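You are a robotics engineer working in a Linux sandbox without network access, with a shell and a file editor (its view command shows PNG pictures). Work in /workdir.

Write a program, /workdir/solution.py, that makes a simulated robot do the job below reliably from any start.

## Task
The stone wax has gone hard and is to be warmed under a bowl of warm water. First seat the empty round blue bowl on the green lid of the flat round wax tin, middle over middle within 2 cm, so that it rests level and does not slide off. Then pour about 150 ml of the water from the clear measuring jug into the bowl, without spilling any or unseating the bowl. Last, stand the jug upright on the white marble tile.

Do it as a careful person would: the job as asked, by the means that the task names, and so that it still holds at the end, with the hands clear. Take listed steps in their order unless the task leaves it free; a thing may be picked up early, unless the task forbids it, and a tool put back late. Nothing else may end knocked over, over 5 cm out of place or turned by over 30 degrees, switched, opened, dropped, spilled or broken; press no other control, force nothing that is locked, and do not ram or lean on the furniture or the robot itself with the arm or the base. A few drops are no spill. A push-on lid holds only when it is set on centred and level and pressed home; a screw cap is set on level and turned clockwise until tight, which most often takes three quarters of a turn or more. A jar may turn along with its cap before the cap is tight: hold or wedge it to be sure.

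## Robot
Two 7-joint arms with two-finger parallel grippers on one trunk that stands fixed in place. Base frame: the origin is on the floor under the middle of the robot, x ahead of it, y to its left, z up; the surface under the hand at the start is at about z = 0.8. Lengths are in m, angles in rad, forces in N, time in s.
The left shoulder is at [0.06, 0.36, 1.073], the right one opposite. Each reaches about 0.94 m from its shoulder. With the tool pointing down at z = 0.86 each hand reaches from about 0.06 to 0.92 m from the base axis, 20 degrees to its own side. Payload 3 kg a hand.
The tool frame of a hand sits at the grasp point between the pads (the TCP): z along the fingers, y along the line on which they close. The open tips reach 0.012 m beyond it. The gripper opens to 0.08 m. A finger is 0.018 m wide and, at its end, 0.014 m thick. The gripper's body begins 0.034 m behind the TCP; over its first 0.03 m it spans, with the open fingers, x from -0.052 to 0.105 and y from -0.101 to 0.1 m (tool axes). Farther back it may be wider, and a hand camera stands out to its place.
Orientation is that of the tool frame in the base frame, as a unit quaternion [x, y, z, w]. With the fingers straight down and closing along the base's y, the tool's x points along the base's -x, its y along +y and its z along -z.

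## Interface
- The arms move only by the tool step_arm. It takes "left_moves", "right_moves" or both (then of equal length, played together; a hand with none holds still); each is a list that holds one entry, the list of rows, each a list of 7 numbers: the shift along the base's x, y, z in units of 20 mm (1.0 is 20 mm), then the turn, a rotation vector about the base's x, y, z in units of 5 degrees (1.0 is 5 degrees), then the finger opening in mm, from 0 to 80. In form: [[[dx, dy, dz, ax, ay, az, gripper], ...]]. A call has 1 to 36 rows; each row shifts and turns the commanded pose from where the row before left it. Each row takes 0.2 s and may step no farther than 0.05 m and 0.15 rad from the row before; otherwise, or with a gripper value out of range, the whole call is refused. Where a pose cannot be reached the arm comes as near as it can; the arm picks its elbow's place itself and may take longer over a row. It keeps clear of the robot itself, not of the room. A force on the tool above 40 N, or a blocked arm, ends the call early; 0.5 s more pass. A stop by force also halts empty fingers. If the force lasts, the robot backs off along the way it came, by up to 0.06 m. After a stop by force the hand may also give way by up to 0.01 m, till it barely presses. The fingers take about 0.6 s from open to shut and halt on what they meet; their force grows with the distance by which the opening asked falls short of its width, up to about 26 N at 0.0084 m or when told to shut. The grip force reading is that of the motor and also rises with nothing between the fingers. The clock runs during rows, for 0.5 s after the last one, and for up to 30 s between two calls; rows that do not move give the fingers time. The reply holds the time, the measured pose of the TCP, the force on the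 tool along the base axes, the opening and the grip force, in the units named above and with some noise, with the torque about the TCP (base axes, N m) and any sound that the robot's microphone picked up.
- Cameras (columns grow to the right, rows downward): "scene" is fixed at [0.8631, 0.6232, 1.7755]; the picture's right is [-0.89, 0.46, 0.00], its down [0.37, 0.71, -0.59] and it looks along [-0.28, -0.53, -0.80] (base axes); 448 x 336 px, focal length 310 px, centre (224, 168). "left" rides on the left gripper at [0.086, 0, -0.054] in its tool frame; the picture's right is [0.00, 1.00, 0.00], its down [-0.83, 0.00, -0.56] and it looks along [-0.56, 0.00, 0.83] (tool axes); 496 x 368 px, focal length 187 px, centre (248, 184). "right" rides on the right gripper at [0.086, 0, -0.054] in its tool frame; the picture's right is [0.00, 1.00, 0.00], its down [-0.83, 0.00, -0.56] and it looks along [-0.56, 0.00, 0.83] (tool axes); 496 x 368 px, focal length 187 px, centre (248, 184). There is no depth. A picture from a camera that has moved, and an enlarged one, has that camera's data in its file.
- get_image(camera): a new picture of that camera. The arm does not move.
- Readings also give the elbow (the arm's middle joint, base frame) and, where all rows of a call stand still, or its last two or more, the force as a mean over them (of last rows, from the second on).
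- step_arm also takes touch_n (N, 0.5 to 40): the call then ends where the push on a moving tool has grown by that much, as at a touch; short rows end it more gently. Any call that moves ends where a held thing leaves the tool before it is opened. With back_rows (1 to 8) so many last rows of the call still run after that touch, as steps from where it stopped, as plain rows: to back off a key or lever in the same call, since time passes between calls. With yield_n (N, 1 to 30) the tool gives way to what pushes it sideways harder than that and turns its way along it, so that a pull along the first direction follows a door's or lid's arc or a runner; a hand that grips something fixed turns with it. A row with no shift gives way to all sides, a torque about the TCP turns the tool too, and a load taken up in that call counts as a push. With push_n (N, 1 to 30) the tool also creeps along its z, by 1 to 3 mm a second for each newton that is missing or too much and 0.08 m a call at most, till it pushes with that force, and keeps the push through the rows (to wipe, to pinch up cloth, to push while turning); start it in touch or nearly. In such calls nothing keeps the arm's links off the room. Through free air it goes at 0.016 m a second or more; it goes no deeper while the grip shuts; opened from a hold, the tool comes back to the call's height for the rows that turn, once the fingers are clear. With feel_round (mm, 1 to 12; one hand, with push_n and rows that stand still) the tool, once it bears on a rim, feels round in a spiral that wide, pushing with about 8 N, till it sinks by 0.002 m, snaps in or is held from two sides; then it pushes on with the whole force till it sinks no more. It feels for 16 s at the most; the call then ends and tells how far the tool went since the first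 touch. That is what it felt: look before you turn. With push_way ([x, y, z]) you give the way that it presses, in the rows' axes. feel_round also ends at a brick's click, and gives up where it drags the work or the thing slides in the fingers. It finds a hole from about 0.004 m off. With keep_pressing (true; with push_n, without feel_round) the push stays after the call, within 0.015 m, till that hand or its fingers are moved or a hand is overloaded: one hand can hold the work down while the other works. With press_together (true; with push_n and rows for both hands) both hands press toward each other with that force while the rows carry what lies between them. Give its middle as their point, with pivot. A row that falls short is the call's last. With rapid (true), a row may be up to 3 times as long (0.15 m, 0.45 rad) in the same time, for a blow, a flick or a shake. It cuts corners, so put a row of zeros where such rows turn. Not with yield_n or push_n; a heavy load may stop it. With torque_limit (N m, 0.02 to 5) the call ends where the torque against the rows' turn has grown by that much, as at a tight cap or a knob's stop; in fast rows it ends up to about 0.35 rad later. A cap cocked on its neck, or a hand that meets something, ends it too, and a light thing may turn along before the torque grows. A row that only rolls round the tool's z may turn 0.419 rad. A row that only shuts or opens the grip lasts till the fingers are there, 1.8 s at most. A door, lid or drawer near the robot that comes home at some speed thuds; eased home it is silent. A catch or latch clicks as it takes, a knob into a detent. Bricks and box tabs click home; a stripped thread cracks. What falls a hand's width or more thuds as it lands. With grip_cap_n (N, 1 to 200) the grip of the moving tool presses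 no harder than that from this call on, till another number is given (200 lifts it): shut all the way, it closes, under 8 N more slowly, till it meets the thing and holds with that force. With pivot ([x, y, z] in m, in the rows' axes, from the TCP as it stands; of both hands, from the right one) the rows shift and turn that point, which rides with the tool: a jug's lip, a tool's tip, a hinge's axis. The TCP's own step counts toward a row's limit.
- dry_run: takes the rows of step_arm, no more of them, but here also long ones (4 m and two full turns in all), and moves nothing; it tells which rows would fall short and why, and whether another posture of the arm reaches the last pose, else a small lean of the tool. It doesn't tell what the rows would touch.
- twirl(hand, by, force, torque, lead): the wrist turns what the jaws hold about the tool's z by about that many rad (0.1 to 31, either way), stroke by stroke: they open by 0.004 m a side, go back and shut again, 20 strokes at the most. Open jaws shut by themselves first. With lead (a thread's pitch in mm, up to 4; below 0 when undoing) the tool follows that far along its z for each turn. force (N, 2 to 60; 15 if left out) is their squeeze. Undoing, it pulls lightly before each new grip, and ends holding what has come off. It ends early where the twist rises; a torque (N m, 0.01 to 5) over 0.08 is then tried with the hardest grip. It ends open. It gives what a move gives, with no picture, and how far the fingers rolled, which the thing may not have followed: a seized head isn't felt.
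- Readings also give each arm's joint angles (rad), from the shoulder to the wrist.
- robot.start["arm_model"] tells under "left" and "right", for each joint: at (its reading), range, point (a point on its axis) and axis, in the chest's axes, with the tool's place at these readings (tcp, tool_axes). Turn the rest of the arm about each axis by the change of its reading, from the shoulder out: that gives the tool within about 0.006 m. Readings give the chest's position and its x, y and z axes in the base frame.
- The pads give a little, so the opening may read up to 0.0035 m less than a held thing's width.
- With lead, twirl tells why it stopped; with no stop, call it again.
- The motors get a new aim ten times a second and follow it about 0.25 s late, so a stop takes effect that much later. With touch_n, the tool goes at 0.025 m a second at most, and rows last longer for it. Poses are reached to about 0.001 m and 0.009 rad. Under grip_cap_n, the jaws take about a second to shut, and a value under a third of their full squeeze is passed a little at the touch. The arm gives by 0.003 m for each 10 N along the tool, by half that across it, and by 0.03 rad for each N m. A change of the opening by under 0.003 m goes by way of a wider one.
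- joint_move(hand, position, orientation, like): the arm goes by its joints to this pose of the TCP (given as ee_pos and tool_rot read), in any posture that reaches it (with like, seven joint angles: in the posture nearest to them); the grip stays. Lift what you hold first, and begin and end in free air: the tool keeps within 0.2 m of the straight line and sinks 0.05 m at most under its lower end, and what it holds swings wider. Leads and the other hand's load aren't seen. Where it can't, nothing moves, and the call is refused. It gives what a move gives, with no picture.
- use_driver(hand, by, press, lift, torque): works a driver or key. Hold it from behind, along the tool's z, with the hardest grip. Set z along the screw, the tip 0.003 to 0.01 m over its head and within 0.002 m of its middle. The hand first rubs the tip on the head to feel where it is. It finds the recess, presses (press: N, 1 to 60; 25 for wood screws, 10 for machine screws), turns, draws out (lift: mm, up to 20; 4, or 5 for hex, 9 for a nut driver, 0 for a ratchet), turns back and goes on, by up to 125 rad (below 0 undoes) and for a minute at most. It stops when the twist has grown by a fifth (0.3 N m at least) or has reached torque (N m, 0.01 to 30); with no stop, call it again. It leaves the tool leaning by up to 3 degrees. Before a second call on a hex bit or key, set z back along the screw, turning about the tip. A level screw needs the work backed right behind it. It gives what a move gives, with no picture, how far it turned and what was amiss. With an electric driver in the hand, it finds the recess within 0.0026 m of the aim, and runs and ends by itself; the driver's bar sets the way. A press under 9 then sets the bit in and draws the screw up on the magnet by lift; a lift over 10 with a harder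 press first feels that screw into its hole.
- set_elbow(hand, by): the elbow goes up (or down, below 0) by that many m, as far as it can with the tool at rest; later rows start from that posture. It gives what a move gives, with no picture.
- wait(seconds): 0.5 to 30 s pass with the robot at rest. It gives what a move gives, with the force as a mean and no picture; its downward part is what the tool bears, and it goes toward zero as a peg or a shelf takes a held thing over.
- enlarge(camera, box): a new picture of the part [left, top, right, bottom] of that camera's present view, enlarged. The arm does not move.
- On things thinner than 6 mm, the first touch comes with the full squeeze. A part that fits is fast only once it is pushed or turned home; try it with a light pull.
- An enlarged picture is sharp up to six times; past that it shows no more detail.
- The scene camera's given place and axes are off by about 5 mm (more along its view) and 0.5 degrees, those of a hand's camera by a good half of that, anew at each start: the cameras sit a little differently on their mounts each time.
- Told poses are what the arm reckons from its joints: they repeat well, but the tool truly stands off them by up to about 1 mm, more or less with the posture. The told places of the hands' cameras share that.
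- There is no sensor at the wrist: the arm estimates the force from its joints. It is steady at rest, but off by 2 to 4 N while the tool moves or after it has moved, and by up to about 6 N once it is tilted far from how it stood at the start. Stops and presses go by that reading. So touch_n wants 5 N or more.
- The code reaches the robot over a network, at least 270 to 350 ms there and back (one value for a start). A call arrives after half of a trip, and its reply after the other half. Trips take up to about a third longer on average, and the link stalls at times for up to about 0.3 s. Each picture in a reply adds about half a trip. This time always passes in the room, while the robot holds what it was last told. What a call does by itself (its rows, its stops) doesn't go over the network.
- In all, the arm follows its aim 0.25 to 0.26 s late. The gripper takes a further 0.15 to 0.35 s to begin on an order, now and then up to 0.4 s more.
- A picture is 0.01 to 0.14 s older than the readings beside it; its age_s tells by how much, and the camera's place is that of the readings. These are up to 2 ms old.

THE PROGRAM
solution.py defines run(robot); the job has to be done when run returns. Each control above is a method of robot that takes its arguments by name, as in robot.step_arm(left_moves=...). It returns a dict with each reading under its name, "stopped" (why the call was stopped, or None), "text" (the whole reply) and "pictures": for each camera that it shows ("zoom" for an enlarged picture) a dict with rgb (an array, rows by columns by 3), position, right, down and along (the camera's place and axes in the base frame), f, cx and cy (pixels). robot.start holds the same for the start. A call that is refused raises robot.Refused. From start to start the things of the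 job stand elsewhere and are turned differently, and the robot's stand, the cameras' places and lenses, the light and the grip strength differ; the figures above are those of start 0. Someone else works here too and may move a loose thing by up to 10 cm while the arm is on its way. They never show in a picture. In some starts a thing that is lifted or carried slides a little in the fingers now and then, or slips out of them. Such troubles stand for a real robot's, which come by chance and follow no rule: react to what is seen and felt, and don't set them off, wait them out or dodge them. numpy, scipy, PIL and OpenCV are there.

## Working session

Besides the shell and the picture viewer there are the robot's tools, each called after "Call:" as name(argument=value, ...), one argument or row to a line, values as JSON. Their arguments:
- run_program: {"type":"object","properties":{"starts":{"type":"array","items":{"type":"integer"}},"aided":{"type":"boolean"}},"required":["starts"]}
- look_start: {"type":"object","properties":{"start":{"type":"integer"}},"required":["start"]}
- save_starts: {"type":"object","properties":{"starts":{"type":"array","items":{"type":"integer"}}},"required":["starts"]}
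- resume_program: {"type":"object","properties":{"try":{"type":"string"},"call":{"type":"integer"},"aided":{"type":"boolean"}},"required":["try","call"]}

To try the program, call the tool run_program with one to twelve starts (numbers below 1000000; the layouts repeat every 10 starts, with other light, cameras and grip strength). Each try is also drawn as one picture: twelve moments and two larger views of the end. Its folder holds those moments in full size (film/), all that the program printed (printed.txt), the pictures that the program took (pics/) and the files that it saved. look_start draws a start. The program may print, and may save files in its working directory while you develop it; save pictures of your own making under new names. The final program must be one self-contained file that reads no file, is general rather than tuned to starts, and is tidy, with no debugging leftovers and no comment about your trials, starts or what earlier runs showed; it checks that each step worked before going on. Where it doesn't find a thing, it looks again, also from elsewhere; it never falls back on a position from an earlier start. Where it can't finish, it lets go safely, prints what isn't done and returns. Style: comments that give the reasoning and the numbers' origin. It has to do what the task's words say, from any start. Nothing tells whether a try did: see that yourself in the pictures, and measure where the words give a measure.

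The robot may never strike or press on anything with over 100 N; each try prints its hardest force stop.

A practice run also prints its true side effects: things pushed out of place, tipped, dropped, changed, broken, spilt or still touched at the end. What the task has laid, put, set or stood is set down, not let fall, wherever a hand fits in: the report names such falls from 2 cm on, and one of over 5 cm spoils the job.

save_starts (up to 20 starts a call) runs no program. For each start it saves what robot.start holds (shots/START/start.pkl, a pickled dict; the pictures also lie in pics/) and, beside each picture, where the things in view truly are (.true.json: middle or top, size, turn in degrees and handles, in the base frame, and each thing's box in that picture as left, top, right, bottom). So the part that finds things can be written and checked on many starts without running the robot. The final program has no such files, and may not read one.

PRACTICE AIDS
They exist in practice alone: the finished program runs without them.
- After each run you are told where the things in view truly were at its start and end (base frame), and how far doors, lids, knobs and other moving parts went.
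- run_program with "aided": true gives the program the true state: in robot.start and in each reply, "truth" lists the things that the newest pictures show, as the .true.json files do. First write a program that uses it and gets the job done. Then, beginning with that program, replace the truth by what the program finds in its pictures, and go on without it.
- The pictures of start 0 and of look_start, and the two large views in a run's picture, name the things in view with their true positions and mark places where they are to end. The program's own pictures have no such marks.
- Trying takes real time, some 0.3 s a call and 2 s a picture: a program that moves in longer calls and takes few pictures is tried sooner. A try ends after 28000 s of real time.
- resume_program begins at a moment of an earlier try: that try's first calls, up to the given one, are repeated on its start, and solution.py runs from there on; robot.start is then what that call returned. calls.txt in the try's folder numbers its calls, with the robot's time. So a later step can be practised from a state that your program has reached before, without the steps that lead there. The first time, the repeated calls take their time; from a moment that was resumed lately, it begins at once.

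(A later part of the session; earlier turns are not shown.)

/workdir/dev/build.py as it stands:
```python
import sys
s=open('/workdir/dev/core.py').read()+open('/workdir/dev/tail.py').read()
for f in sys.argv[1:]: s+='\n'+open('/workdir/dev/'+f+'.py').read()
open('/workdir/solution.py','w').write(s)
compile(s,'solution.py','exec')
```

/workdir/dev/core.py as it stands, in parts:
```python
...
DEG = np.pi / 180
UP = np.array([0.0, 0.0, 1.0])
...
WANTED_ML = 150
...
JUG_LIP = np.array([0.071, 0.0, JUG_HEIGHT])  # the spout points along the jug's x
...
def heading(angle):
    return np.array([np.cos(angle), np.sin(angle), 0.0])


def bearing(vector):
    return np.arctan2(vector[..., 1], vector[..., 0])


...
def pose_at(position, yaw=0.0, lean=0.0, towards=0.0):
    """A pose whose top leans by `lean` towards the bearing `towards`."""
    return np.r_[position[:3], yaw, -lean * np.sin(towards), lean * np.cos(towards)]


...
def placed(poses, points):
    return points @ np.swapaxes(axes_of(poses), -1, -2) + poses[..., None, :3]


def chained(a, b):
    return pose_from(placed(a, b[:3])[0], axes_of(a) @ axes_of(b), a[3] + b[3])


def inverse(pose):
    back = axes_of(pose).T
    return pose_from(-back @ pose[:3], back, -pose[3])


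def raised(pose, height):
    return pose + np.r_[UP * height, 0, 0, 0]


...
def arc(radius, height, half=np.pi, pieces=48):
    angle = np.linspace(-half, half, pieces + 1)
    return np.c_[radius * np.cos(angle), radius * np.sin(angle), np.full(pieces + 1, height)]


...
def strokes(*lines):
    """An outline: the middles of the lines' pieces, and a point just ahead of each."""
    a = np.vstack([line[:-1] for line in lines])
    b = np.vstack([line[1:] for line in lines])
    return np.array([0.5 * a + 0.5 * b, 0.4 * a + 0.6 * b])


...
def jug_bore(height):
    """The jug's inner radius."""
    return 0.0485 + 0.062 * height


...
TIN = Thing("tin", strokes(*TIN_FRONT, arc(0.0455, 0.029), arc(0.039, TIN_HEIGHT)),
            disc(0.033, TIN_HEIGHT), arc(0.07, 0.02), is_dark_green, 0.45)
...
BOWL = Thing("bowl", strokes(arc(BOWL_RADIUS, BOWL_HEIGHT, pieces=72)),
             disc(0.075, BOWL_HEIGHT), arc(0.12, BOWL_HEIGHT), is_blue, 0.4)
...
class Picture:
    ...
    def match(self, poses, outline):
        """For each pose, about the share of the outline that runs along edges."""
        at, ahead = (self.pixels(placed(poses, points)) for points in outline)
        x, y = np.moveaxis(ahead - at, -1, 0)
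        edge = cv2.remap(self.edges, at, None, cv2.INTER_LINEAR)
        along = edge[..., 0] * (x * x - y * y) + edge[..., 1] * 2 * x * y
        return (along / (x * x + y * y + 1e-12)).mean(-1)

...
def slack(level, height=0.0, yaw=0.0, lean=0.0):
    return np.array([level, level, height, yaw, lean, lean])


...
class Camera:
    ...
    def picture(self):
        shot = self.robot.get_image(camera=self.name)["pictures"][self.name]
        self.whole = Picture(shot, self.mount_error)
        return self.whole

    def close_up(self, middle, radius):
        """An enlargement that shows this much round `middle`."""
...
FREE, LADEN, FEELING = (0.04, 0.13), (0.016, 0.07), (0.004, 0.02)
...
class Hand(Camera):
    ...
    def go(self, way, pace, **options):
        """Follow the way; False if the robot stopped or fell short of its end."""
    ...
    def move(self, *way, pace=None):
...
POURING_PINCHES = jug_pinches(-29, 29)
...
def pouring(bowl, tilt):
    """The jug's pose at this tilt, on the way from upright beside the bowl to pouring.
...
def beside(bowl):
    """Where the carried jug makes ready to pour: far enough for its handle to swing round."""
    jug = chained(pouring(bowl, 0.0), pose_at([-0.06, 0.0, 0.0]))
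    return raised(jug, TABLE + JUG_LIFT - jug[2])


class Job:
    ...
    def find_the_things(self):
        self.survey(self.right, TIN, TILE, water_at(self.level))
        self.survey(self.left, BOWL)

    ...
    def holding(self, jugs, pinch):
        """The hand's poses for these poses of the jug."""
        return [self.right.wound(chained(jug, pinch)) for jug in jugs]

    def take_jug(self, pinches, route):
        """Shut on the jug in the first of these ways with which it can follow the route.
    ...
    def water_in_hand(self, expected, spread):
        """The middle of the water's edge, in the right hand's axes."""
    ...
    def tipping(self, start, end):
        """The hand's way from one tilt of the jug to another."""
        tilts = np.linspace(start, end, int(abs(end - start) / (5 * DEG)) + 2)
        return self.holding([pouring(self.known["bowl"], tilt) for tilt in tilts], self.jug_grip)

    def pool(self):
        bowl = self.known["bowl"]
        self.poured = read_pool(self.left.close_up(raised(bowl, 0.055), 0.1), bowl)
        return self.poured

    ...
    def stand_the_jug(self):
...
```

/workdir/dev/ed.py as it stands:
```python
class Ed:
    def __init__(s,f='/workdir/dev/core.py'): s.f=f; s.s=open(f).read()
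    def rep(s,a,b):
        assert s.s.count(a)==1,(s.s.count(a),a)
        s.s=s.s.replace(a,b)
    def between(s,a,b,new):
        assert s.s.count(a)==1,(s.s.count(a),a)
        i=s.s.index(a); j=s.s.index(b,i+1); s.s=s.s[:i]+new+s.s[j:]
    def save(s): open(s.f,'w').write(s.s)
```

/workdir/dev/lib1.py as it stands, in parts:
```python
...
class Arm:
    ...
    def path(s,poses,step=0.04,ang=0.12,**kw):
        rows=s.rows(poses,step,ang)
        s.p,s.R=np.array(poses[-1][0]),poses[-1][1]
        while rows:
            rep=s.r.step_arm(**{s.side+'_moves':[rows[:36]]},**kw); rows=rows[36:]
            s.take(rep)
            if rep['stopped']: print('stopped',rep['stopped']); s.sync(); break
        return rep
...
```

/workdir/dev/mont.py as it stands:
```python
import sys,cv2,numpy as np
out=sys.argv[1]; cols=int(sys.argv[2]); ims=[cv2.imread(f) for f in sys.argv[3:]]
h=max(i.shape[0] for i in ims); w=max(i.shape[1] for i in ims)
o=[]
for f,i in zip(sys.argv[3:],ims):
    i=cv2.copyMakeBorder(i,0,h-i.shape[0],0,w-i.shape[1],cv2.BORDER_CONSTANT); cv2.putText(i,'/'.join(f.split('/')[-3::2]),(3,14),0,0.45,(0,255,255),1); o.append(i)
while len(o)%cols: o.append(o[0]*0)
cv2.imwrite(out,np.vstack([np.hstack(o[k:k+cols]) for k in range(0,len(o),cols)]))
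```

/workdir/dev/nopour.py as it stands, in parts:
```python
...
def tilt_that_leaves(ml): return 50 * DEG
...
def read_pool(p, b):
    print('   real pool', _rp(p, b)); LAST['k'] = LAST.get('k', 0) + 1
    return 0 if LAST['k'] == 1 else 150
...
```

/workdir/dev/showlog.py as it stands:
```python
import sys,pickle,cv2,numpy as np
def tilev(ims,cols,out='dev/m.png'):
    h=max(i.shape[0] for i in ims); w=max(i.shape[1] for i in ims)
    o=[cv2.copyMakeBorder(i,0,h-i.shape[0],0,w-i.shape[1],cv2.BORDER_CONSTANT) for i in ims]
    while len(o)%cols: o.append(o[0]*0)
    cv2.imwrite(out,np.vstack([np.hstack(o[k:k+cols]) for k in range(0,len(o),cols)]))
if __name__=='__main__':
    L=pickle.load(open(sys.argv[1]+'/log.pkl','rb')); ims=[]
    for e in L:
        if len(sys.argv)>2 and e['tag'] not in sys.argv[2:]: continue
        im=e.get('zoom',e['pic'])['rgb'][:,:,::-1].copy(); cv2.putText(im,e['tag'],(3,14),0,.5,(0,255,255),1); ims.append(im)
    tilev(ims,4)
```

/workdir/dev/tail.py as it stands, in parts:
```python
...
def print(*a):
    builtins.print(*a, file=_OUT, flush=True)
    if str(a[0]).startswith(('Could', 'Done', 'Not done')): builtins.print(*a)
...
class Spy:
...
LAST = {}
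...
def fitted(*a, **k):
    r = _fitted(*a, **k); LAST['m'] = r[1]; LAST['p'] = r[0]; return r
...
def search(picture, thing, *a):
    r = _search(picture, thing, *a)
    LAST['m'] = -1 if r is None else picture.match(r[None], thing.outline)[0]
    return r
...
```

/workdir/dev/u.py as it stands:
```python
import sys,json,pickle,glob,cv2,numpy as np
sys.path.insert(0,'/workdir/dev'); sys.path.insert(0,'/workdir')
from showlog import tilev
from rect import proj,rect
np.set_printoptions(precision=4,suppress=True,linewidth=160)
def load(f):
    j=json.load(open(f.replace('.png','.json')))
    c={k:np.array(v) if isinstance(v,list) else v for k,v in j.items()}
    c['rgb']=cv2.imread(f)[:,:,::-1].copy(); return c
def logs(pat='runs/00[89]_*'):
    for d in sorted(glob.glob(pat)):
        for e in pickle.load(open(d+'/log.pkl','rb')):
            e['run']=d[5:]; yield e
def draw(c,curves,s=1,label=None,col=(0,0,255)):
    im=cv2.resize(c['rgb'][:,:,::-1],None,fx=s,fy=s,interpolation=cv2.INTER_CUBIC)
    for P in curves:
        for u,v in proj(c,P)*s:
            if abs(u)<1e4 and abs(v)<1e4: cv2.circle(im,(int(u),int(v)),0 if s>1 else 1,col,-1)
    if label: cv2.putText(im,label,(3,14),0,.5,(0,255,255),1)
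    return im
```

View /workdir/dev/m.png

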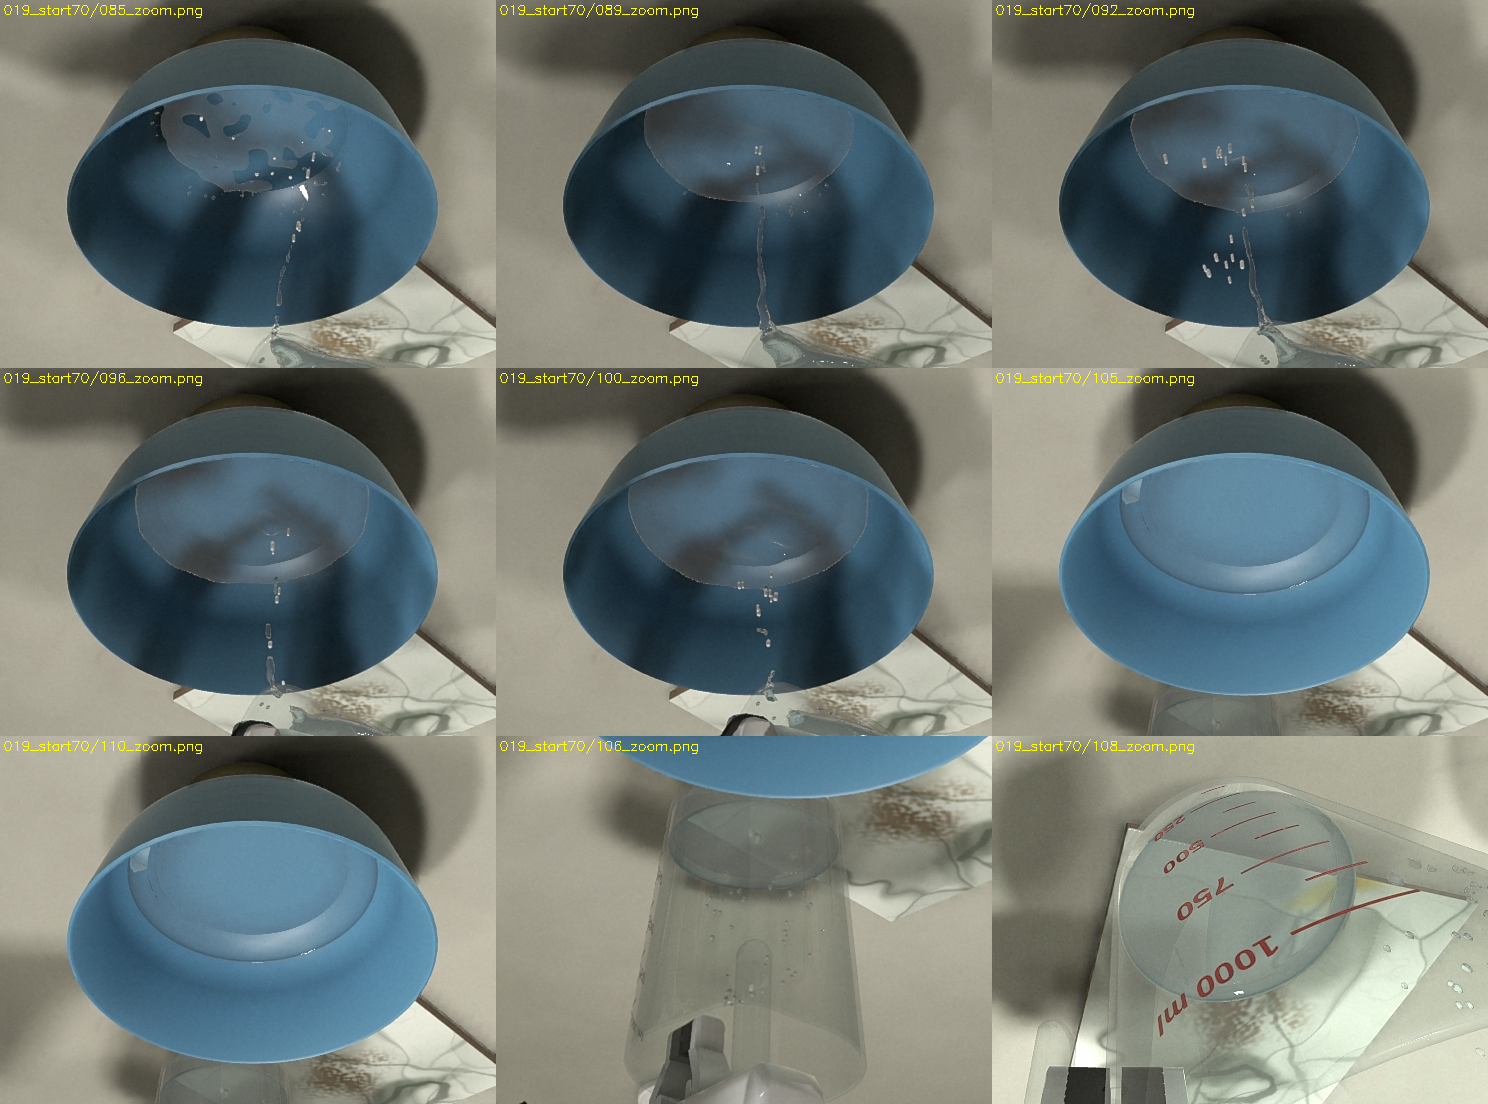

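```bash
cd /workdir
cat > dev/dump.py <<'E'
def _dump(self):
    hand = self.right
    jug = chained(hand.pose, inverse(self.jug_grip))
    self.left.close_up(raised(jug, .07), .1); hand.picture(); hand.close_up(raised(jug, .03), .075)
    b = np.array([.62, -.42, .82, 0, 0, 0])
    hand.move(*self.holding([pouring(b, t * DEG) for t in (0, 20, 45)], self.jug_grip))
    lip = chained(pouring(b, 70 * DEG), pose_at(JUG_LIP))
    hand.go(self.holding([chained(pose_at(lip, 140 * DEG, t * DEG, 140 * DEG), pose_at(-JUG_LIP)) for t in (70, 85, 108)], self.jug_grip), FREE)
    self.robot.wait(seconds=1.5)
    self.to_do[:] = [self.to_do[0]]
_dump.__name__ = 'stand_the_jug'
Job.stand_the_jug = _dump
_lg = Hand.let_go
Hand.let_go = lambda s: None if np.hypot(*s.pose[4:]) > 1 else _lg(s)
E
cat > dev/total.py <<'E'
def HOOK(robot):
    job = Job(robot); job.find_the_things(); job.known['bowl'] = np.array([.7, .4, .8, 0, 0, 0])
    job.take_jug(POURING_PINCHES, [])
    job.water_in_hand(placed(inverse(job.jug_grip), job.level * UP)[0], slack(0.012, 0.01))
    job.right.move(raised(job.right.pose, .04)); job.stand_the_jug()
E
python dev/build.py dump total; grep -h "real pool" runs/018*/out.txt | sort | uniq -c
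```

```text
     27    real pool 0.0
```

Call:
run_program(
  starts=[70,81],
  aided=true,
)

```text
start 70: the program ran to its end; ended at 41 s after 24 calls; force stops 0; side effects: jug tipped; spilled 299 ml or g; spilled 299 ml, and the words allow no drop; jug is still touched; something was spilt; picture: runs/020_start70/film.png
truly, at the start (base frame, m): water bowl middle [0.681, 0.431, 0.84], turned 85.0 degrees; wax tin lid middle [0.653, 0.05, 0.825], turned -90.0 degrees; measuring jug middle [0.617, -0.45, 0.872], turned -19.0 degrees; marble floor tile middle [0.821, -0.174, 0.804], turned 153.0 degrees
truly, at the end (base frame, m): water bowl middle [0.681, 0.431, 0.84], turned 85.0 degrees; wax tin lid middle [0.653, 0.05, 0.825], turned -90.0 degrees; measuring jug middle [0.677, -0.47, 1.04], turned 133.0 degrees; marble floor tile middle [0.821, -0.174, 0.804], turned 153.0 degrees; funnel middle [0.85, -0.7, 0.862], turned -30.0 degrees

start 81: the program ran to its end; ended at 43 s after 24 calls; force stops 0; side effects: jug tipped; spilled 299 ml or g; spilled 299 ml, and the words allow no drop; jug is still touched; something was spilt; picture: runs/020_start81/film.png
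truly, at the start (base frame, m): water bowl middle [0.656, 0.454, 0.84], turned 10.0 degrees; wax tin lid middle [0.65, 0.124, 0.825], turned -90.0 degrees; measuring jug middle [0.515, -0.345, 0.872], turned -42.0 degrees; marble floor tile middle [0.825, -0.367, 0.804], turned 99.0 degrees; stone wax tin middle [0.65, 0.124, 0.814], turned -90.0 degrees
truly, at the end (base frame, m): water bowl middle [0.656, 0.454, 0.84], turned 10.0 degrees; wax tin lid middle [0.65, 0.124, 0.825], turned -90.0 degrees; measuring jug middle [0.678, -0.469, 1.04], turned 125.0 degrees; marble floor tile middle [0.825, -0.367, 0.804], turned 99.0 degrees; funnel middle [0.8, -0.75, 0.862], turned -30.0 degrees; stone wax tin middle [0.65, 0.124, 0.814], turned -90.0 degrees
truly, parts that move: right bench drawer slides from 0 (shut) to 360 (open) mm: 0 at the start, 0 to 0 on the way, 0 at the end
```

```bash
cd /workdir; ls runs | tail -5; grep -h "measure_jug\|water_in" runs/020*/out.txt | cut -c1-170; grep -h measure_jug runs/018*/out.txt runs/019*/out.txt | sed 's/.*level//' | tr '\n' ' '; echo; grep -n "def read_pool" -A 18 dev/core.py; grep -n "def pour_the_water" -A 42 dev/core.py
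```

```text
018_start79
019_start43
019_start70
020_start70
020_start81
#8 t8.9 measure_jug [ 0.6023 -0.4462  0.8   ] lean 0.0 | err mm [-2.9 -0.3  0. ] yaw -1 true tilt 0.0 level 0.044 (m 0.63)
#16 t20.7 water_in_hand [-0.0001  0.0521 -0.0742] (m 0.75)
#8 t9.2 measure_jug [ 0.5033 -0.3348  0.8   ] lean 0.0 | err mm [-2.4  1.8  0. ] yaw -1 true tilt 0.0 level 0.039 (m 0.56)
#16 t20.8 water_in_hand [-0.0026  0.052  -0.0728] (m 0.72)
 0.042 (m 0.65)  0.041 (m 0.75)  0.044 (m 0.56)  0.041 (m 0.61)  0.042 (m 0.45)  0.042 (m 0.70)  0.044 (m 0.51)  0.042 (m 0.54)  0.040 (m 0.54)  0.044 (m 0.74)  0.043 (m 0.65) 
326:def read_pool(picture, bowl):
327-    """The ml in the bowl, from how far the water has climbed its far wall; 0 if none shows."""
328-    bowl, _ = fitted([picture], BOWL.outline, bowl, slack(0.008, 0.008))
329-    bowl[3] = bearing(bowl[:3] - picture.eye)
330-    heights = np.arange(0.008, 0.036, 0.0002)
331-    radii = np.interp(heights, [0.008, 0.0195, 0.036], [0.054, 0.069, 0.08])
332-    wall = np.vstack([arc(r, z, 60 * DEG) for r, z in zip(radii, heights)])
333-    colours = picture.colours_at(placed(bowl, wall)).reshape(len(heights), -1, 3)
334-    # The water greys the blue. Ripples fray its edge, so take the middle of the change.
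335-    blue = (colours[..., 2] - colours[..., 0]).mean(1)
336-    change = blue[6:] - blue[:-6]
337-    if change.max() < 0.06:
338-        return 0.0
339-    weight = np.maximum(change - change.max() / 2, 0)
340-    level = np.average(heights[3:-3], weights=weight)
341-    return np.interp(level, [0.009, 0.0195, 0.036], [0, 135, 430])
342-
343-
344-class Camera:
839:    def pour_the_water(self):
840-        hand, bowl = self.right, self.known["bowl"]
841-        self.left.opening = 80
842-        self.left.view(raised(bowl, 0.02), -70 * DEG, 46 * DEG, 0.48, 10 * DEG)
843-        route = [beside(bowl), *[pouring(bowl, tilt * DEG) for tilt in (0, 15, 30, 45, 60, 72)]]
844-        while not self.take_jug(POURING_PINCHES, route):
845-            self.make_room()
846-        # Its water shows how far the jug slides down in the fingers on the way.
847-        water = self.water_in_hand(placed(inverse(self.jug_grip), self.level * UP)[0],
848-                                   slack(0.012, 0.01))
849-        self.carry_jug(beside(bowl))
850-        slide = water[2] - self.water_in_hand(water - 0.015 * UP, slack(0.01, 0.025))[2]
851-        if slide > 0.012:
852-            raise Setback("the jug has slid too far to pour safely")
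853-        self.jug_grip = drawn_back(self.jug_grip, slide)
854-        if not self.bowl_sits():
855-            self.to_do.insert(0, self.seat_the_bowl)
856-            raise Setback("the bowl no longer sits on the tin")
857-
858-        way_back = [*self.holding([beside(bowl)], self.jug_grip), *hand.way_back]
859-        in_jug = 1e6 * np.pi * jug_bore(self.level / 2)**2 * (self.level - 0.003)
860-        before = self.pool()
861-        last = tilt_that_leaves(in_jug - (WANTED_ML - before)) + 5 * DEG
862-        tilt, step = 0.0, tilt_that_leaves(in_jug)
863-        while step > 0:
864-            hand.way_back = self.tipping(tilt, 0.0) + way_back
865-            hand.move(*self.tipping(tilt, tilt + step), pace=LADEN if tilt == 0 else FEELING)
866-            tilt += step
867-            self.robot.wait(seconds=1.5)
868-            missing = WANTED_ML - self.pool()
869-            step = min(missing / 22 * DEG, 3 * DEG, last - tilt) if missing > 10 else 0
870-        hand.move(*self.tipping(tilt, 40 * DEG))
871-        self.robot.wait(seconds=0.5)
872-        hand.move(*self.tipping(40 * DEG, 0.0), way_back[0])
873-        hand.way_back = way_back
874-        self.level -= (self.pool() - before) * 1e-6 / (np.pi * jug_bore(self.level)**2)
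875-
876-    def place_on_tile(self):
877-        """The jug's pose, as near the tile's middle as the arm reaches and the bowl allows."""
878-        hand, tile = self.right, self.known["tile"]
879-        home = bearing(hand.shoulder - tile[:3])
880-        # The jug's foot stays wholly on the tile up to 0.049 off the middle, and stands firm
881-        # up to 0.075. With the pinch on its near side, the arm reaches farthest.
```

```bash
cd /workdir
python - <<'E'
import sys; sys.path.insert(0,'dev')
from ed import Ed
e=Ed()
e.between('''        way_back = [*self.holding([beside(bowl)], self.jug_grip), *hand.way_back]''','''    def place_on_tile''','''        way_back = [*self.holding([beside(bowl)], self.jug_grip), *hand.way_back]
        before = self.pool()
        in_jug = 1e6 * np.pi * jug_bore(self.level / 2)**2 * (self.level - 0.003)
        pause = tilt_that_leaves(in_jug) - 10 * DEG
        hand.move(*self.tipping(0.0, pause))
        hand.way_back = self.tipping(pause, 0.0) + way_back
        for _ in range(4):
            portion = min(WANTED_ML - self.poured, 115)
            if portion < 12:
                break
            in_jug -= portion
            tilt = tilt_that_leaves(in_jug)
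            hand.move(*self.tipping(pause, tilt), pace=FEELING)
            self.robot.wait(seconds=2)
            hand.move(*self.tipping(tilt, pause))
            self.robot.wait(seconds=1.5)
            self.pool()
        hand.move(*self.tipping(pause, 0.0), way_back[0])
        hand.way_back = way_back
        self.level -= (self.pool() - before) * 1e-6 / (np.pi * jug_bore(self.level)**2)

''')
e.rep("return np.interp(level, [0.009, 0.0195, 0.036], [0, 135, 430])","return np.interp(level, [0.009, 0.0195, 0.036], [0, 125, 365])")
e.save()
E
cat > dev/settle.py <<'E'
class _W:
    pass
_getattr = Spy.__getattr__
def __getattr__(s, name):
    f = _getattr(s, name)
    if name != 'wait': return f
    def wait(seconds):
        if seconds != 1.5 or LAST.get('dumping'): return f(seconds=seconds)
        for k in range(4):
            r = f(seconds=.5); JOB[0].pool()
        return r
    return wait
Spy.__getattr__ = __getattr__
JOB = []
_init = Job.__init__
def __init__(s, robot): _init(s, robot); JOB.append(s)
Job.__init__ = __init__
_d2 = Job.stand_the_jug
def stand_the_jug(s): LAST['dumping'] = True; _d2(s)
Job.stand_the_jug = stand_the_jug
E
python dev/build.py dump settle
```

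```text
(no output)
```

Call:
run_program(
  starts=[49,81],
  aided=true,
)

```text
start 49: the program ran to its end; ended at 231 s after 129 calls; force stops 0; side effects: jug tipped; spilled 147 ml or g; spilled 147 ml, and the words allow no drop; jug is still touched; something was spilt; picture: runs/021_start49/film.png
truly, at the start (base frame, m): water bowl middle [0.79, 0.457, 0.84], turned 165.0 degrees; wax tin lid middle [0.695, 0.0, 0.825], turned -90.0 degrees; measuring jug middle [0.611, -0.17, 0.872], turned 95.0 degrees; marble floor tile middle [0.887, -0.172, 0.804], turned 152.0 degrees; stone wax tin middle [0.695, 0.0, 0.814], turned -90.0 degrees
truly, at the end (base frame, m): water bowl middle [0.699, 0.0, 0.872], turned 67.0 degrees; measuring jug middle [0.673, -0.466, 1.041], turned 140.0 degrees; marble floor tile middle [0.887, -0.172, 0.804], turned 152.0 degrees; funnel middle [0.8, -0.75, 0.862], turned -30.0 degrees; stone wax tin middle [0.696, -0.001, 0.814], turned -90.0 degrees
truly, parts that move: green-collared sprayer trigger turns from 0 (shut) to 20 (open) degrees: -0 at the start, -0 to -0 on the way, -0 at the end; left bench drawer slides from 0 (shut) to 360 (open) mm: 0 at the start, 0 to 0 on the way, 0 at the end
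Could not seat the bowl: the left hand lost its load.
Done: the bowl sits on the tin with about 133 ml, the jug on the tile.

start 81: the program ran to its end; ended at 153 s after 86 calls; force stops 0; side effects: jug tipped; spilled 146 ml or g; spilled 146 ml, and the words allow no drop; jug is still touched; something was spilt; picture: runs/021_start81/film.png
truly, at the start (base frame, m): water bowl middle [0.656, 0.454, 0.84], turned 10.0 degrees; wax tin lid middle [0.65, 0.124, 0.825], turned -90.0 degrees; measuring jug middle [0.515, -0.345, 0.872], turned -42.0 degrees; marble floor tile middle [0.825, -0.367, 0.804], turned 99.0 degrees; stone wax tin middle [0.65, 0.124, 0.814], turned -90.0 degrees
truly, at the end (base frame, m): water bowl middle [0.653, 0.125, 0.872], turned -68.0 degrees; measuring jug middle [0.674, -0.468, 1.041], turned 125.0 degrees; marble floor tile middle [0.825, -0.367, 0.804], turned 99.0 degrees; funnel middle [0.8, -0.75, 0.862], turned -30.0 degrees; stone wax tin middle [0.65, 0.124, 0.814], turned -90.0 degrees
truly, parts that move: left bench drawer slides from 0 (shut) to 360 (open) mm: 0 at the start, 0 to 0 on the way, 0 at the end; right bench drawer slides from 0 (shut) to 360 (open) mm: 0 at the start, 0 to 0 on the way, 0 at the end
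Done: the bowl sits on the tin with about 149 ml, the jug on the tile.
```

```bash
cd /workdir; for r in 49 81; do grep "pool\|measure_jug\|water_in\|dry\|make_room" runs/021_start$r/out.txt | cut -c1-120; ls runs/021_start$r/pics | grep png | tail -16 | tr '\n' ' '; done
```

```text
   dry ort: row 2 (row 2: the arm is stretched; short by 0.023 m and 0.157 rad; no clear postu
   dry ort: row 2 (row 2: the arm is stretched; short by 0.003 m and 0.017 rad; no clear postu
   dry ort: row 2 (row 2: the arm is stretched; short by 0.01 m and 0.07 rad; no clear posture
   dry ort: row 1, 2, 3 (row 1: the arm is stretched; short by 0.002 m and 0.628 rad; no clear
#79 t130.0 measure_jug [ 0.6115 -0.1852  0.8   ] lean 0.0 | err mm [-0.6 -2.8  0. ] yaw 1 true tilt 0.0 level 0.043 (m 0
#87 t144.7 water_in_hand [ 0.0007  0.0523 -0.0729] (m 0.75)
#92 t159.5 water_in_hand [-0.0022  0.0523 -0.0748] (m 0.84)
#95 t159.5 pool 0 ml; jug tilt told 0.0 true 1 centre err [ 3.  2. -1.] (m 0.93)
#101 t179.4 pool 92 ml; jug tilt told 49.9 true 50 centre err [ 3. -0. -3.] (m 0.92)
#103 t181.4 pool 91 ml; jug tilt told 49.9 true 50 centre err [ 3. -0. -3.] (m 0.92)
#105 t183.4 pool 91 ml; jug tilt told 49.9 true 50 centre err [ 3. -0. -3.] (m 0.92)
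#107 t185.4 pool 92 ml; jug tilt told 49.9 true 50 centre err [ 3. -0. -3.] (m 0.92)
#108 t185.4 pool 92 ml; jug tilt told 49.9 true 50 centre err [ 3. -0. -3.] (m 0.92)
#113 t197.6 pool 142 ml; jug tilt told 49.9 true 50 centre err [ 2. -0. -3.] (m 0.92)
#115 t199.6 pool 142 ml; jug tilt told 49.9 true 50 centre err [ 2. -0. -3.] (m 0.92)
#117 t201.5 pool 141 ml; jug tilt told 49.9 true 50 centre err [ 2. -0. -3.] (m 0.92)
#119 t203.5 pool 140 ml; jug tilt told 49.9 true 50 centre err [ 2. -0. -3.] (m 0.92)
#120 t203.5 pool 140 ml; jug tilt told 49.9 true 50 centre err [ 2. -0. -3.] (m 0.92)
#122 t211.2 pool 133 ml; jug tilt told 0.0 true 1 centre err [ 4.  2. -1.] (m 0.92)
116_zoom.png 118_zoom.png 125_zoom.png 127_zoom.png 130_zoom.png 132_zoom.png 133_zoom.png 139_zoom.png 141_zoom.png 143_zoom.png 145_zoom.png 146_zoom.png 149_zoom.png 150_zoom.png 151_right.png 152_zoom.png #37 t59.4 measure_jug [ 0.5026 -0.3345  0.8   ] lean 0.0 | err mm [-3.1  2.2  0. ] yaw -1 true tilt 0.0 level 0.040 (m 0
#45 t71.0 water_in_hand [-0.0026  0.0518 -0.073 ] (m 0.76)
#49 t79.1 water_in_hand [-0.0036  0.0508 -0.0747] (m 0.81)
#52 t79.1 pool 0 ml; jug tilt told 0.0 true 1 centre err [ 2.  2. -1.] (m 0.97)
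#58 t99.5 pool 113 ml; jug tilt told 51.0 true 51 centre err [ 1. -0. -2.] (m 0.96)
#60 t101.5 pool 112 ml; jug tilt told 51.0 true 51 centre err [ 1. -0. -2.] (m 0.96)
#62 t103.5 pool 112 ml; jug tilt told 51.0 true 51 centre err [ 1. -0. -2.] (m 0.96)
#64 t105.5 pool 112 ml; jug tilt told 51.0 true 51 centre err [ 1. -0. -2.] (m 0.96)
#65 t105.5 pool 112 ml; jug tilt told 51.0 true 51 centre err [ 1. -0. -2.] (m 0.96)
#70 t117.9 pool 151 ml; jug tilt told 51.0 true 51 centre err [ 1. -0. -3.] (m 0.97)
#72 t120.0 pool 151 ml; jug tilt told 51.0 true 51 centre err [ 1. -0. -3.] (m 0.96)
#74 t122.0 pool 150 ml; jug tilt told 51.0 true 51 centre err [ 1. -0. -3.] (m 0.96)
#76 t124.0 pool 151 ml; jug tilt told 51.0 true 51 centre err [ 1. -0. -3.] (m 0.97)
#77 t124.0 pool 150 ml; jug tilt told 51.0 true 51 centre err [ 1. -0. -3.] (m 0.97)
#79 t131.7 pool 149 ml; jug tilt told 0.0 true 1 centre err [ 1.  2. -1.] (m 0.97)
063_zoom.png 064_zoom.png 072_zoom.png 075_zoom.png 077_zoom.png 079_zoom.png 080_zoom.png 087_zoom.png 089_zoom.png 091_zoom.png 093_zoom.png 095_zoom.png 098_zoom.png 099_zoom.png 100_right.png 101_zoom.png 
```

```bash
cd /workdir; python dev/mont.py dev/m.png 3 runs/021_start49/pics/{125,139,149}_zoom.png runs/021_start81/pics/{072,087,098}_zoom.png
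```

```text
(no output)
```

View /workdir/dev/m.png

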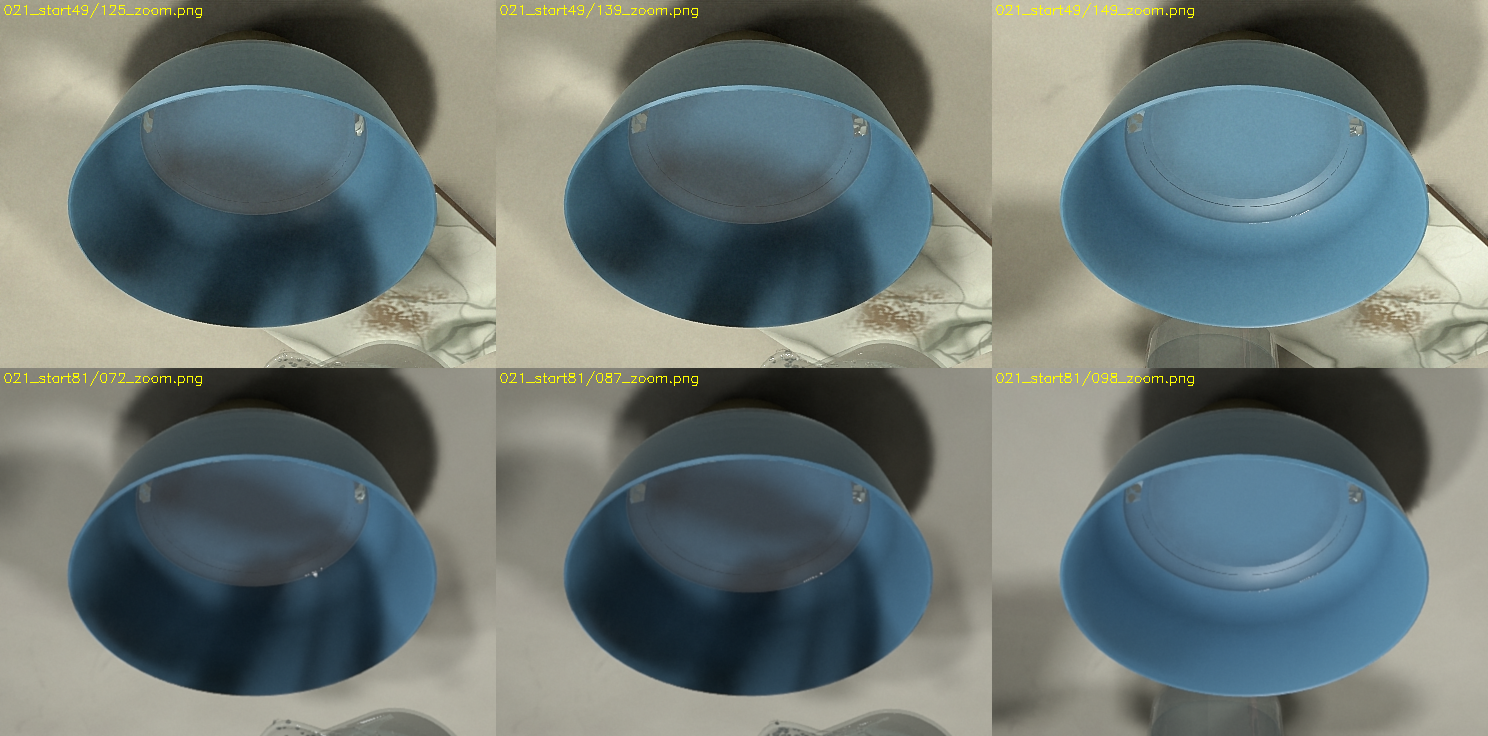

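```bash
cd /workdir; cat > dev/t6.py <<'E'
import sys; sys.path.insert(0,'dev')
from u import *; from core import *
import re
def mount(run,side):
    L=[l for l in open(f'runs/{run}/out.txt') if 'calibrate' in l][side]
    return np.array(re.search(r'\[(.*)\]',L)[1].split(),float)/1000
cases=[('019_start70',(.658,.049),['081','105','110']),('021_start49',(.699,0),['118','125','133','139','146','149']),('021_start81',(.653,.125),['064','072','080','087','095','098'])]
for run,b,ns in cases:
    for n in ns:
        p=Picture(load(f'runs/{run}/pics/{n}_zoom.png'),mount(run,0))
        b0=pose_at([*b,.831]); old=read_pool(p,b0)
        bowl,_=fitted([p],BOWL.outline,b0,slack(.008,.008)); bowl[3]=bearing(bowl[:3]-p.eye)
        G=[(p.match(bowl[None],strokes(arc(r,z,85*DEG)))[0],r,z) for r in np.arange(.060,.078,.0004) for z in np.arange(.008,.028,.0004)]
        m,r,z=max(G)
        hs=np.arange(.008,.036,.0001); rs=np.interp(hs,[.008,.0195,.036],[.054,.069,.08])
        M=np.array([p.match(bowl[None],strokes(arc(r_,z_,85*DEG)))[0] for r_,z_ in zip(rs,hs)])
        pk=[(round(hs[i]*1000,1),round(float(M[i]),2)) for i in range(1,len(M)-1) if M[i]>M[i-1] and M[i]>=M[i+1] and M[i]>.15]
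        print(run,n,'old %.0f'%old,'free m %.2f r %.1f z %.1f'%(m,r*1e3,z*1e3),[(float(a),b_) for a,b_ in pk])
E
python dev/t6.py
```

```text
019_start70 081 old 0 free m 0.29 r 60.0 z 8.0 [(8.7, 0.67)]
019_start70 105 old 182 free m 0.91 r 70.0 z 23.2 [(10.7, 0.56), (22.1, 0.91)]
019_start70 110 old 179 free m 0.90 r 71.6 z 20.8 [(10.6, 0.59), (22.0, 0.9)]
021_start49 118 old 0 free m 0.20 r 60.0 z 8.0 [(8.6, 0.63)]
021_start49 125 old 92 free m 0.79 r 65.2 z 16.8 [(12.0, 0.18), (16.6, 0.79)]
021_start49 133 old 92 free m 0.81 r 64.4 z 17.6 [(11.8, 0.22), (16.6, 0.8)]
021_start49 139 old 142 free m 0.80 r 69.2 z 20.8 [(13.3, 0.44), (20.4, 0.8)]
021_start49 146 old 140 free m 0.81 r 68.4 z 21.6 [(13.2, 0.46), (20.3, 0.81)]
021_start49 149 old 133 free m 0.90 r 69.2 z 20.0 [(10.4, 0.56), (13.0, 0.64), (19.8, 0.9)]
021_start81 064 old 0 free m 0.41 r 60.0 z 8.0 [(8.7, 0.77)]
021_start81 072 old 113 free m 0.79 r 66.0 z 20.0 [(10.1, 0.24), (13.0, 0.35), (18.2, 0.79)]
021_start81 080 old 112 free m 0.81 r 65.6 z 20.0 [(10.1, 0.24), (13.1, 0.38), (18.0, 0.8)]
021_start81 087 old 151 free m 0.86 r 69.6 z 21.6 [(10.5, 0.22), (13.7, 0.54), (21.1, 0.85)]
021_start81 095 old 150 free m 0.87 r 69.2 z 22.0 [(10.4, 0.2), (13.8, 0.55), (21.1, 0.87)]
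021_start81 098 old 149 free m 0.93 r 70.8 z 17.2 [(10.3, 0.71), (13.1, 0.71), (19.8, 0.93), (20.0, 0.93)]
```

```bash
cd /workdir; cat > dev/d.py <<'E'
import sys; sys.path.insert(0,'/workdir/dev')
from u import *; import core; from core import *
import re,os
NAMES = {'bowl': 'water bowl', 'tin': 'wax tin lid', 'jug': 'measuring jug', 'tile': 'marble floor tile'}
def mount(run,side):
    L=[l for l in open(f'{run}/out.txt') if 'calibrate' in l][side]
    return np.array(re.search(r'\[(.*)\]',L)[1].split(),float)/1000
def pictures(run):
    """call number -> (file, camera, truth so far)"""
    P=[p for p in pickle.load(open(run+'/pics.pkl','rb')) if p[0]>0]
    F=[f for f in sorted(glob.glob(run+'/pics/*.png')) if not os.path.basename(f).startswith('000')]
    T={}; out={}
    assert len(P)==len(F),(len(P),len(F))
    for (n,k,pos,t),f in zip(P,F):
        T.update(t); out[n]=(f,k,dict(T))
    return out
def tp(T,n):
    T=T[NAMES[n]]; c=np.array(T['centre'],float); yaw=T['yaw']*DEG
    if n=='jug': c=c-.0125*heading(yaw); yaw+=np.pi
    return np.r_[c[:2],.8 if n=='tin' else T['foot_top_z'][0],yaw,0,0]
def events(pat,what):
    for run in sorted(glob.glob(f'/workdir/runs/{pat}*')):
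        if not os.path.exists(run+'/pics.pkl'): continue
        P=pictures(run)
        for l in open(run+'/out.txt'):
            m=re.match(r'#(\d+) t\S+ '+what,l)
            if m and int(m[1]) in P: yield run,int(m[1]),P,l.strip()
E
cat > dev/t7.py <<'E'
from d import *
E=[]
for run,n,P,l in events('0[12][89 1]','measure_tin'):
    f,k,T=P[n]; t=tp(T,'tin'); mo=mount(run,1); row=[]
    for me in (mo,np.zeros(3)):
        p=Picture(load(f),me); t[3]=bearing(p.eye-t[:3])
        for sl in (slack(.015),slack(.015,.01)):
            q,m=fitted([p],TIN.outline,t,sl,30); d=(q-t)[:3]; row+=[-d@heading(t[3])*1e3,d@heading(t[3]+np.pi/2)*1e3,d[2]*1e3,m]
    E.append(row); print(run[-11:],np.round(row,1),mo*1e3)
E=np.array(E); print(E.mean(0).round(2)); print(E.std(0).round(2))
E
python dev/t7.py; grep -B7 -A3 "lean 13.5" runs/018_start78/out.txt | cut -c1-150
```

```text
018_start70 [ 4.6  1.2  0.   0.8  2.9  1.1  1.1  0.8  2.2  3.4  0.   0.8  2.9  3.3 -0.4  0.8] [ 2.2114  1.4376 -0.7325]
018_start71 [-0.3  0.4  0.   0.9 -0.7  0.4  0.2  0.9 -2.2  1.6  0.   0.9 -3.3  1.5  0.7  0.9] [1.1894 0.7092 2.417 ]
018_start72 [ 8.5  1.6  0.   0.7 -0.9  1.3  6.1  0.7 11.2  1.1  0.   0.7 -0.1  0.9  6.9  0.7] [-0.433  -1.1415 -0.3498]
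018_start73 [3.7 0.5 0.  0.9 3.1 0.4 0.4 0.9 7.2 1.4 0.  0.9 6.4 1.4 0.5 0.9] [ 0.9251 -1.609  -2.2524]
018_start74 [ 3.5  0.4  0.   0.7 -2.7  0.   3.9  0.8 10.1 -4.4  0.   0.7 -1.3 -4.4  6.8  0.8] [-4.4064 -3.3991  0.5053]
018_start76 [ 3.7  4.5  0.   0.9  3.6  4.5  0.1  0.9  2.4  5.8  0.   0.9  5.5  5.9 -2.1  0.9] [ 1.4027  1.0931 -2.3868]
018_start77 [ 5.5 -2.1  0.   0.8  1.2 -2.1  2.7  0.8 11.6  0.4  0.   0.7  3.   0.7  4.9  0.8] [ 2.8511 -2.8152 -0.286 ]
018_start78 [ 2.4 -0.   0.   0.7  3.9 -0.1 -1.1  0.7 -0.7 -0.1  0.   0.7  2.2 -0.3 -1.9  0.7] [-0.2415  1.4893  1.0059]
018_start79 [ 3.7  0.6  0.   0.7 -1.1  0.3  3.   0.7  3.9  2.9  0.   0.7 -0.2  2.7  2.5  0.7] [ 2.3456 -0.0112 -0.1941]
019_start43 [ 3.9 -0.8  0.   0.9  2.2 -0.9  1.1  0.9  0.1 -0.2  0.   0.9 -0.8 -0.2  0.6  0.9] [0.691  1.7844 2.6405]
019_start70 [ 4.4  1.4  0.   0.8  2.2  1.5  1.5  0.8  2.2  3.7  0.   0.8  2.2  3.7 -0.   0.8] [ 2.2114  1.4376 -0.7325]
021_start49 [ 5.4  0.4  0.   0.8  0.2  0.3  3.4  0.9 10.8 -1.2  0.   0.8  5.2 -1.3  3.8  0.9] [-1.5777 -2.3793 -4.7072]
021_start81 [ 2.  -0.1  0.   0.7 -6.3 -0.9  5.4  0.8  4.2  0.1  0.   0.7 -2.7 -0.7  4.4  0.8] [ 0.238  -0.7099 -3.5225]
[3.91 0.61 0.   0.8  0.59 0.46 2.14 0.8  4.85 1.11 0.   0.79 1.45 1.02 2.06 0.8 ]
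[1.98 1.45 0.   0.07 2.8  1.49 2.05 0.07 4.64 2.44 0.   0.08 3.01 2.48 2.95 0.07]
   #17 t31.6 right rows 3 [ 0.4982 -0.1255  1.0156] F [ 0.6  0.5 -2. ] w 0.0799 q7 0.239 
#17 t31.6 > seat_the_bowl 
#18 t31.6 glance right tin [ 0.7158 -0.048   0.8   ] lean 0.0 | err mm [0.8 2.  0. ] yaw -70 true tilt 0.0 (m 0.74)
   #20 t34.3 right rows 3 [ 0.4991 -0.1269  1.0003] F [1.5 0.9 1. ] w 0.0799 q7 0.271 
#20 t34.3 > take_bowl 
   #21 t36.1 left rows 5 [0.6043 0.1997 0.9369] F [-1.4  0.  -1. ] w 0.03 q7 -1.571 
#22 t36.1 glance left bowl [0.7594 0.2466 0.8   ] lean 0.0 | err mm [ 0.4 -2.4  0. ] yaw 115 true tilt 0.0 (m 0.44)
#23 t36.1 measure_bowl [0.7872 0.208  0.7666] lean 13.5 | err mm [ 28.2 -41.  -33.4] yaw -49 true tilt 0.0 (m 0.47)
   #24 t40.5 left rows 10 [0.6676 0.2558 0.883 ] F [-1.4  3.2  1.4] w 0.03 q7 -2.22 
#25 t40.5 glance left bowl None (m -1.00)
   #27 t47.0 left rows 22 [0.7854 0.2094 1.0614] F [-0.9  0.6  0. ] w 0.03 q7 -0.079 
```

```bash
cd /workdir; cat > dev/t8.py <<'E'
from d import *
D_=[]
for run,n,P,l in events('0[12][89 1]','measure_tin'):
    f,k,T=P[n]; t=tp(T,'tin'); p=Picture(load(f),mount(run,1)); t[3]=bearing(p.eye-t[:3]); D_.append((p,t))
def mk(v): return [arc(v[0],v[1],1.3,14),arc(v[2],v[3],1.3,14),arc(v[4],v[5]),arc(v[6],v[7])]
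v=np.array([.042,0,.0455,.019,.0455,.029,.039,.031])
for it in range(3):
    Q=[fitted([p],strokes(*mk(v)),t,slack(.012,.006))[0] for p,t in D_]
    off=np.array([[-(q-t)[:3]@heading(t[3]),q[2]-t[2]] for q,(p,t) in zip(Q,D_)]); print('off',off.mean(0)*1e3,off.std(0)*1e3)
    for i in range(4):
        best=max((np.mean([p.match(q[None],strokes(mk(np.r_[v[:2*i],r,z,v[2*i+2:]])[i]))[0] for (p,t),q in zip(D_,Q)]),r,z) for r in v[2*i]+np.arange(-.001,.0011,.00025) for z in v[2*i+1]+np.arange(-.002,.0021,.00025))
        v[2*i:2*i+2]=best[1:]; print(i,np.round(best,4),end=' ')
    print()
for dz in (0,.001,.002,.003):
    w=v+np.array([0,dz]*4)
    R=[fitted([p],strokes(*mk(w)),t,slack(.012)) for p,t in D_]
    a=np.array([[-(q-t)[:3]@heading(t[3])*1e3,m] for (q,m),(p,t) in zip(R,D_)]); print(dz,a.mean(0),a.std(0))
E
python dev/t8.py
```

```text
off [0.6113 2.1166] [2.7665 2.0229]
0 [ 0.7429  0.0428 -0.0008] 1 [0.3739 0.0445 0.0175] 2 [0.9472 0.0452 0.0295] 3 [0.8818 0.0385 0.031 ] 
off [1.8169 1.3099] [1.0402 1.1578]
0 [ 0.7573  0.0422 -0.0012] 1 [0.3965 0.0445 0.0175] 2 [0.9517 0.0455 0.03  ] 3 [0.8957 0.0385 0.031 ] 
off [1.9468 1.178 ] [0.9264 1.1376]
0 [ 0.761   0.0422 -0.0012] 1 [0.3954 0.0445 0.0175] 2 [0.9519 0.0455 0.03  ] 3 [0.8968 0.0385 0.031 ] 
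0 [3.798  0.8368] [1.9346 0.0572]
0.001 [2.2436 0.8419] [1.9226 0.0525]
0.002 [0.7362 0.8421] [1.8802 0.0509]
0.003 [-0.7437  0.8378] [1.8469 0.0523]
```

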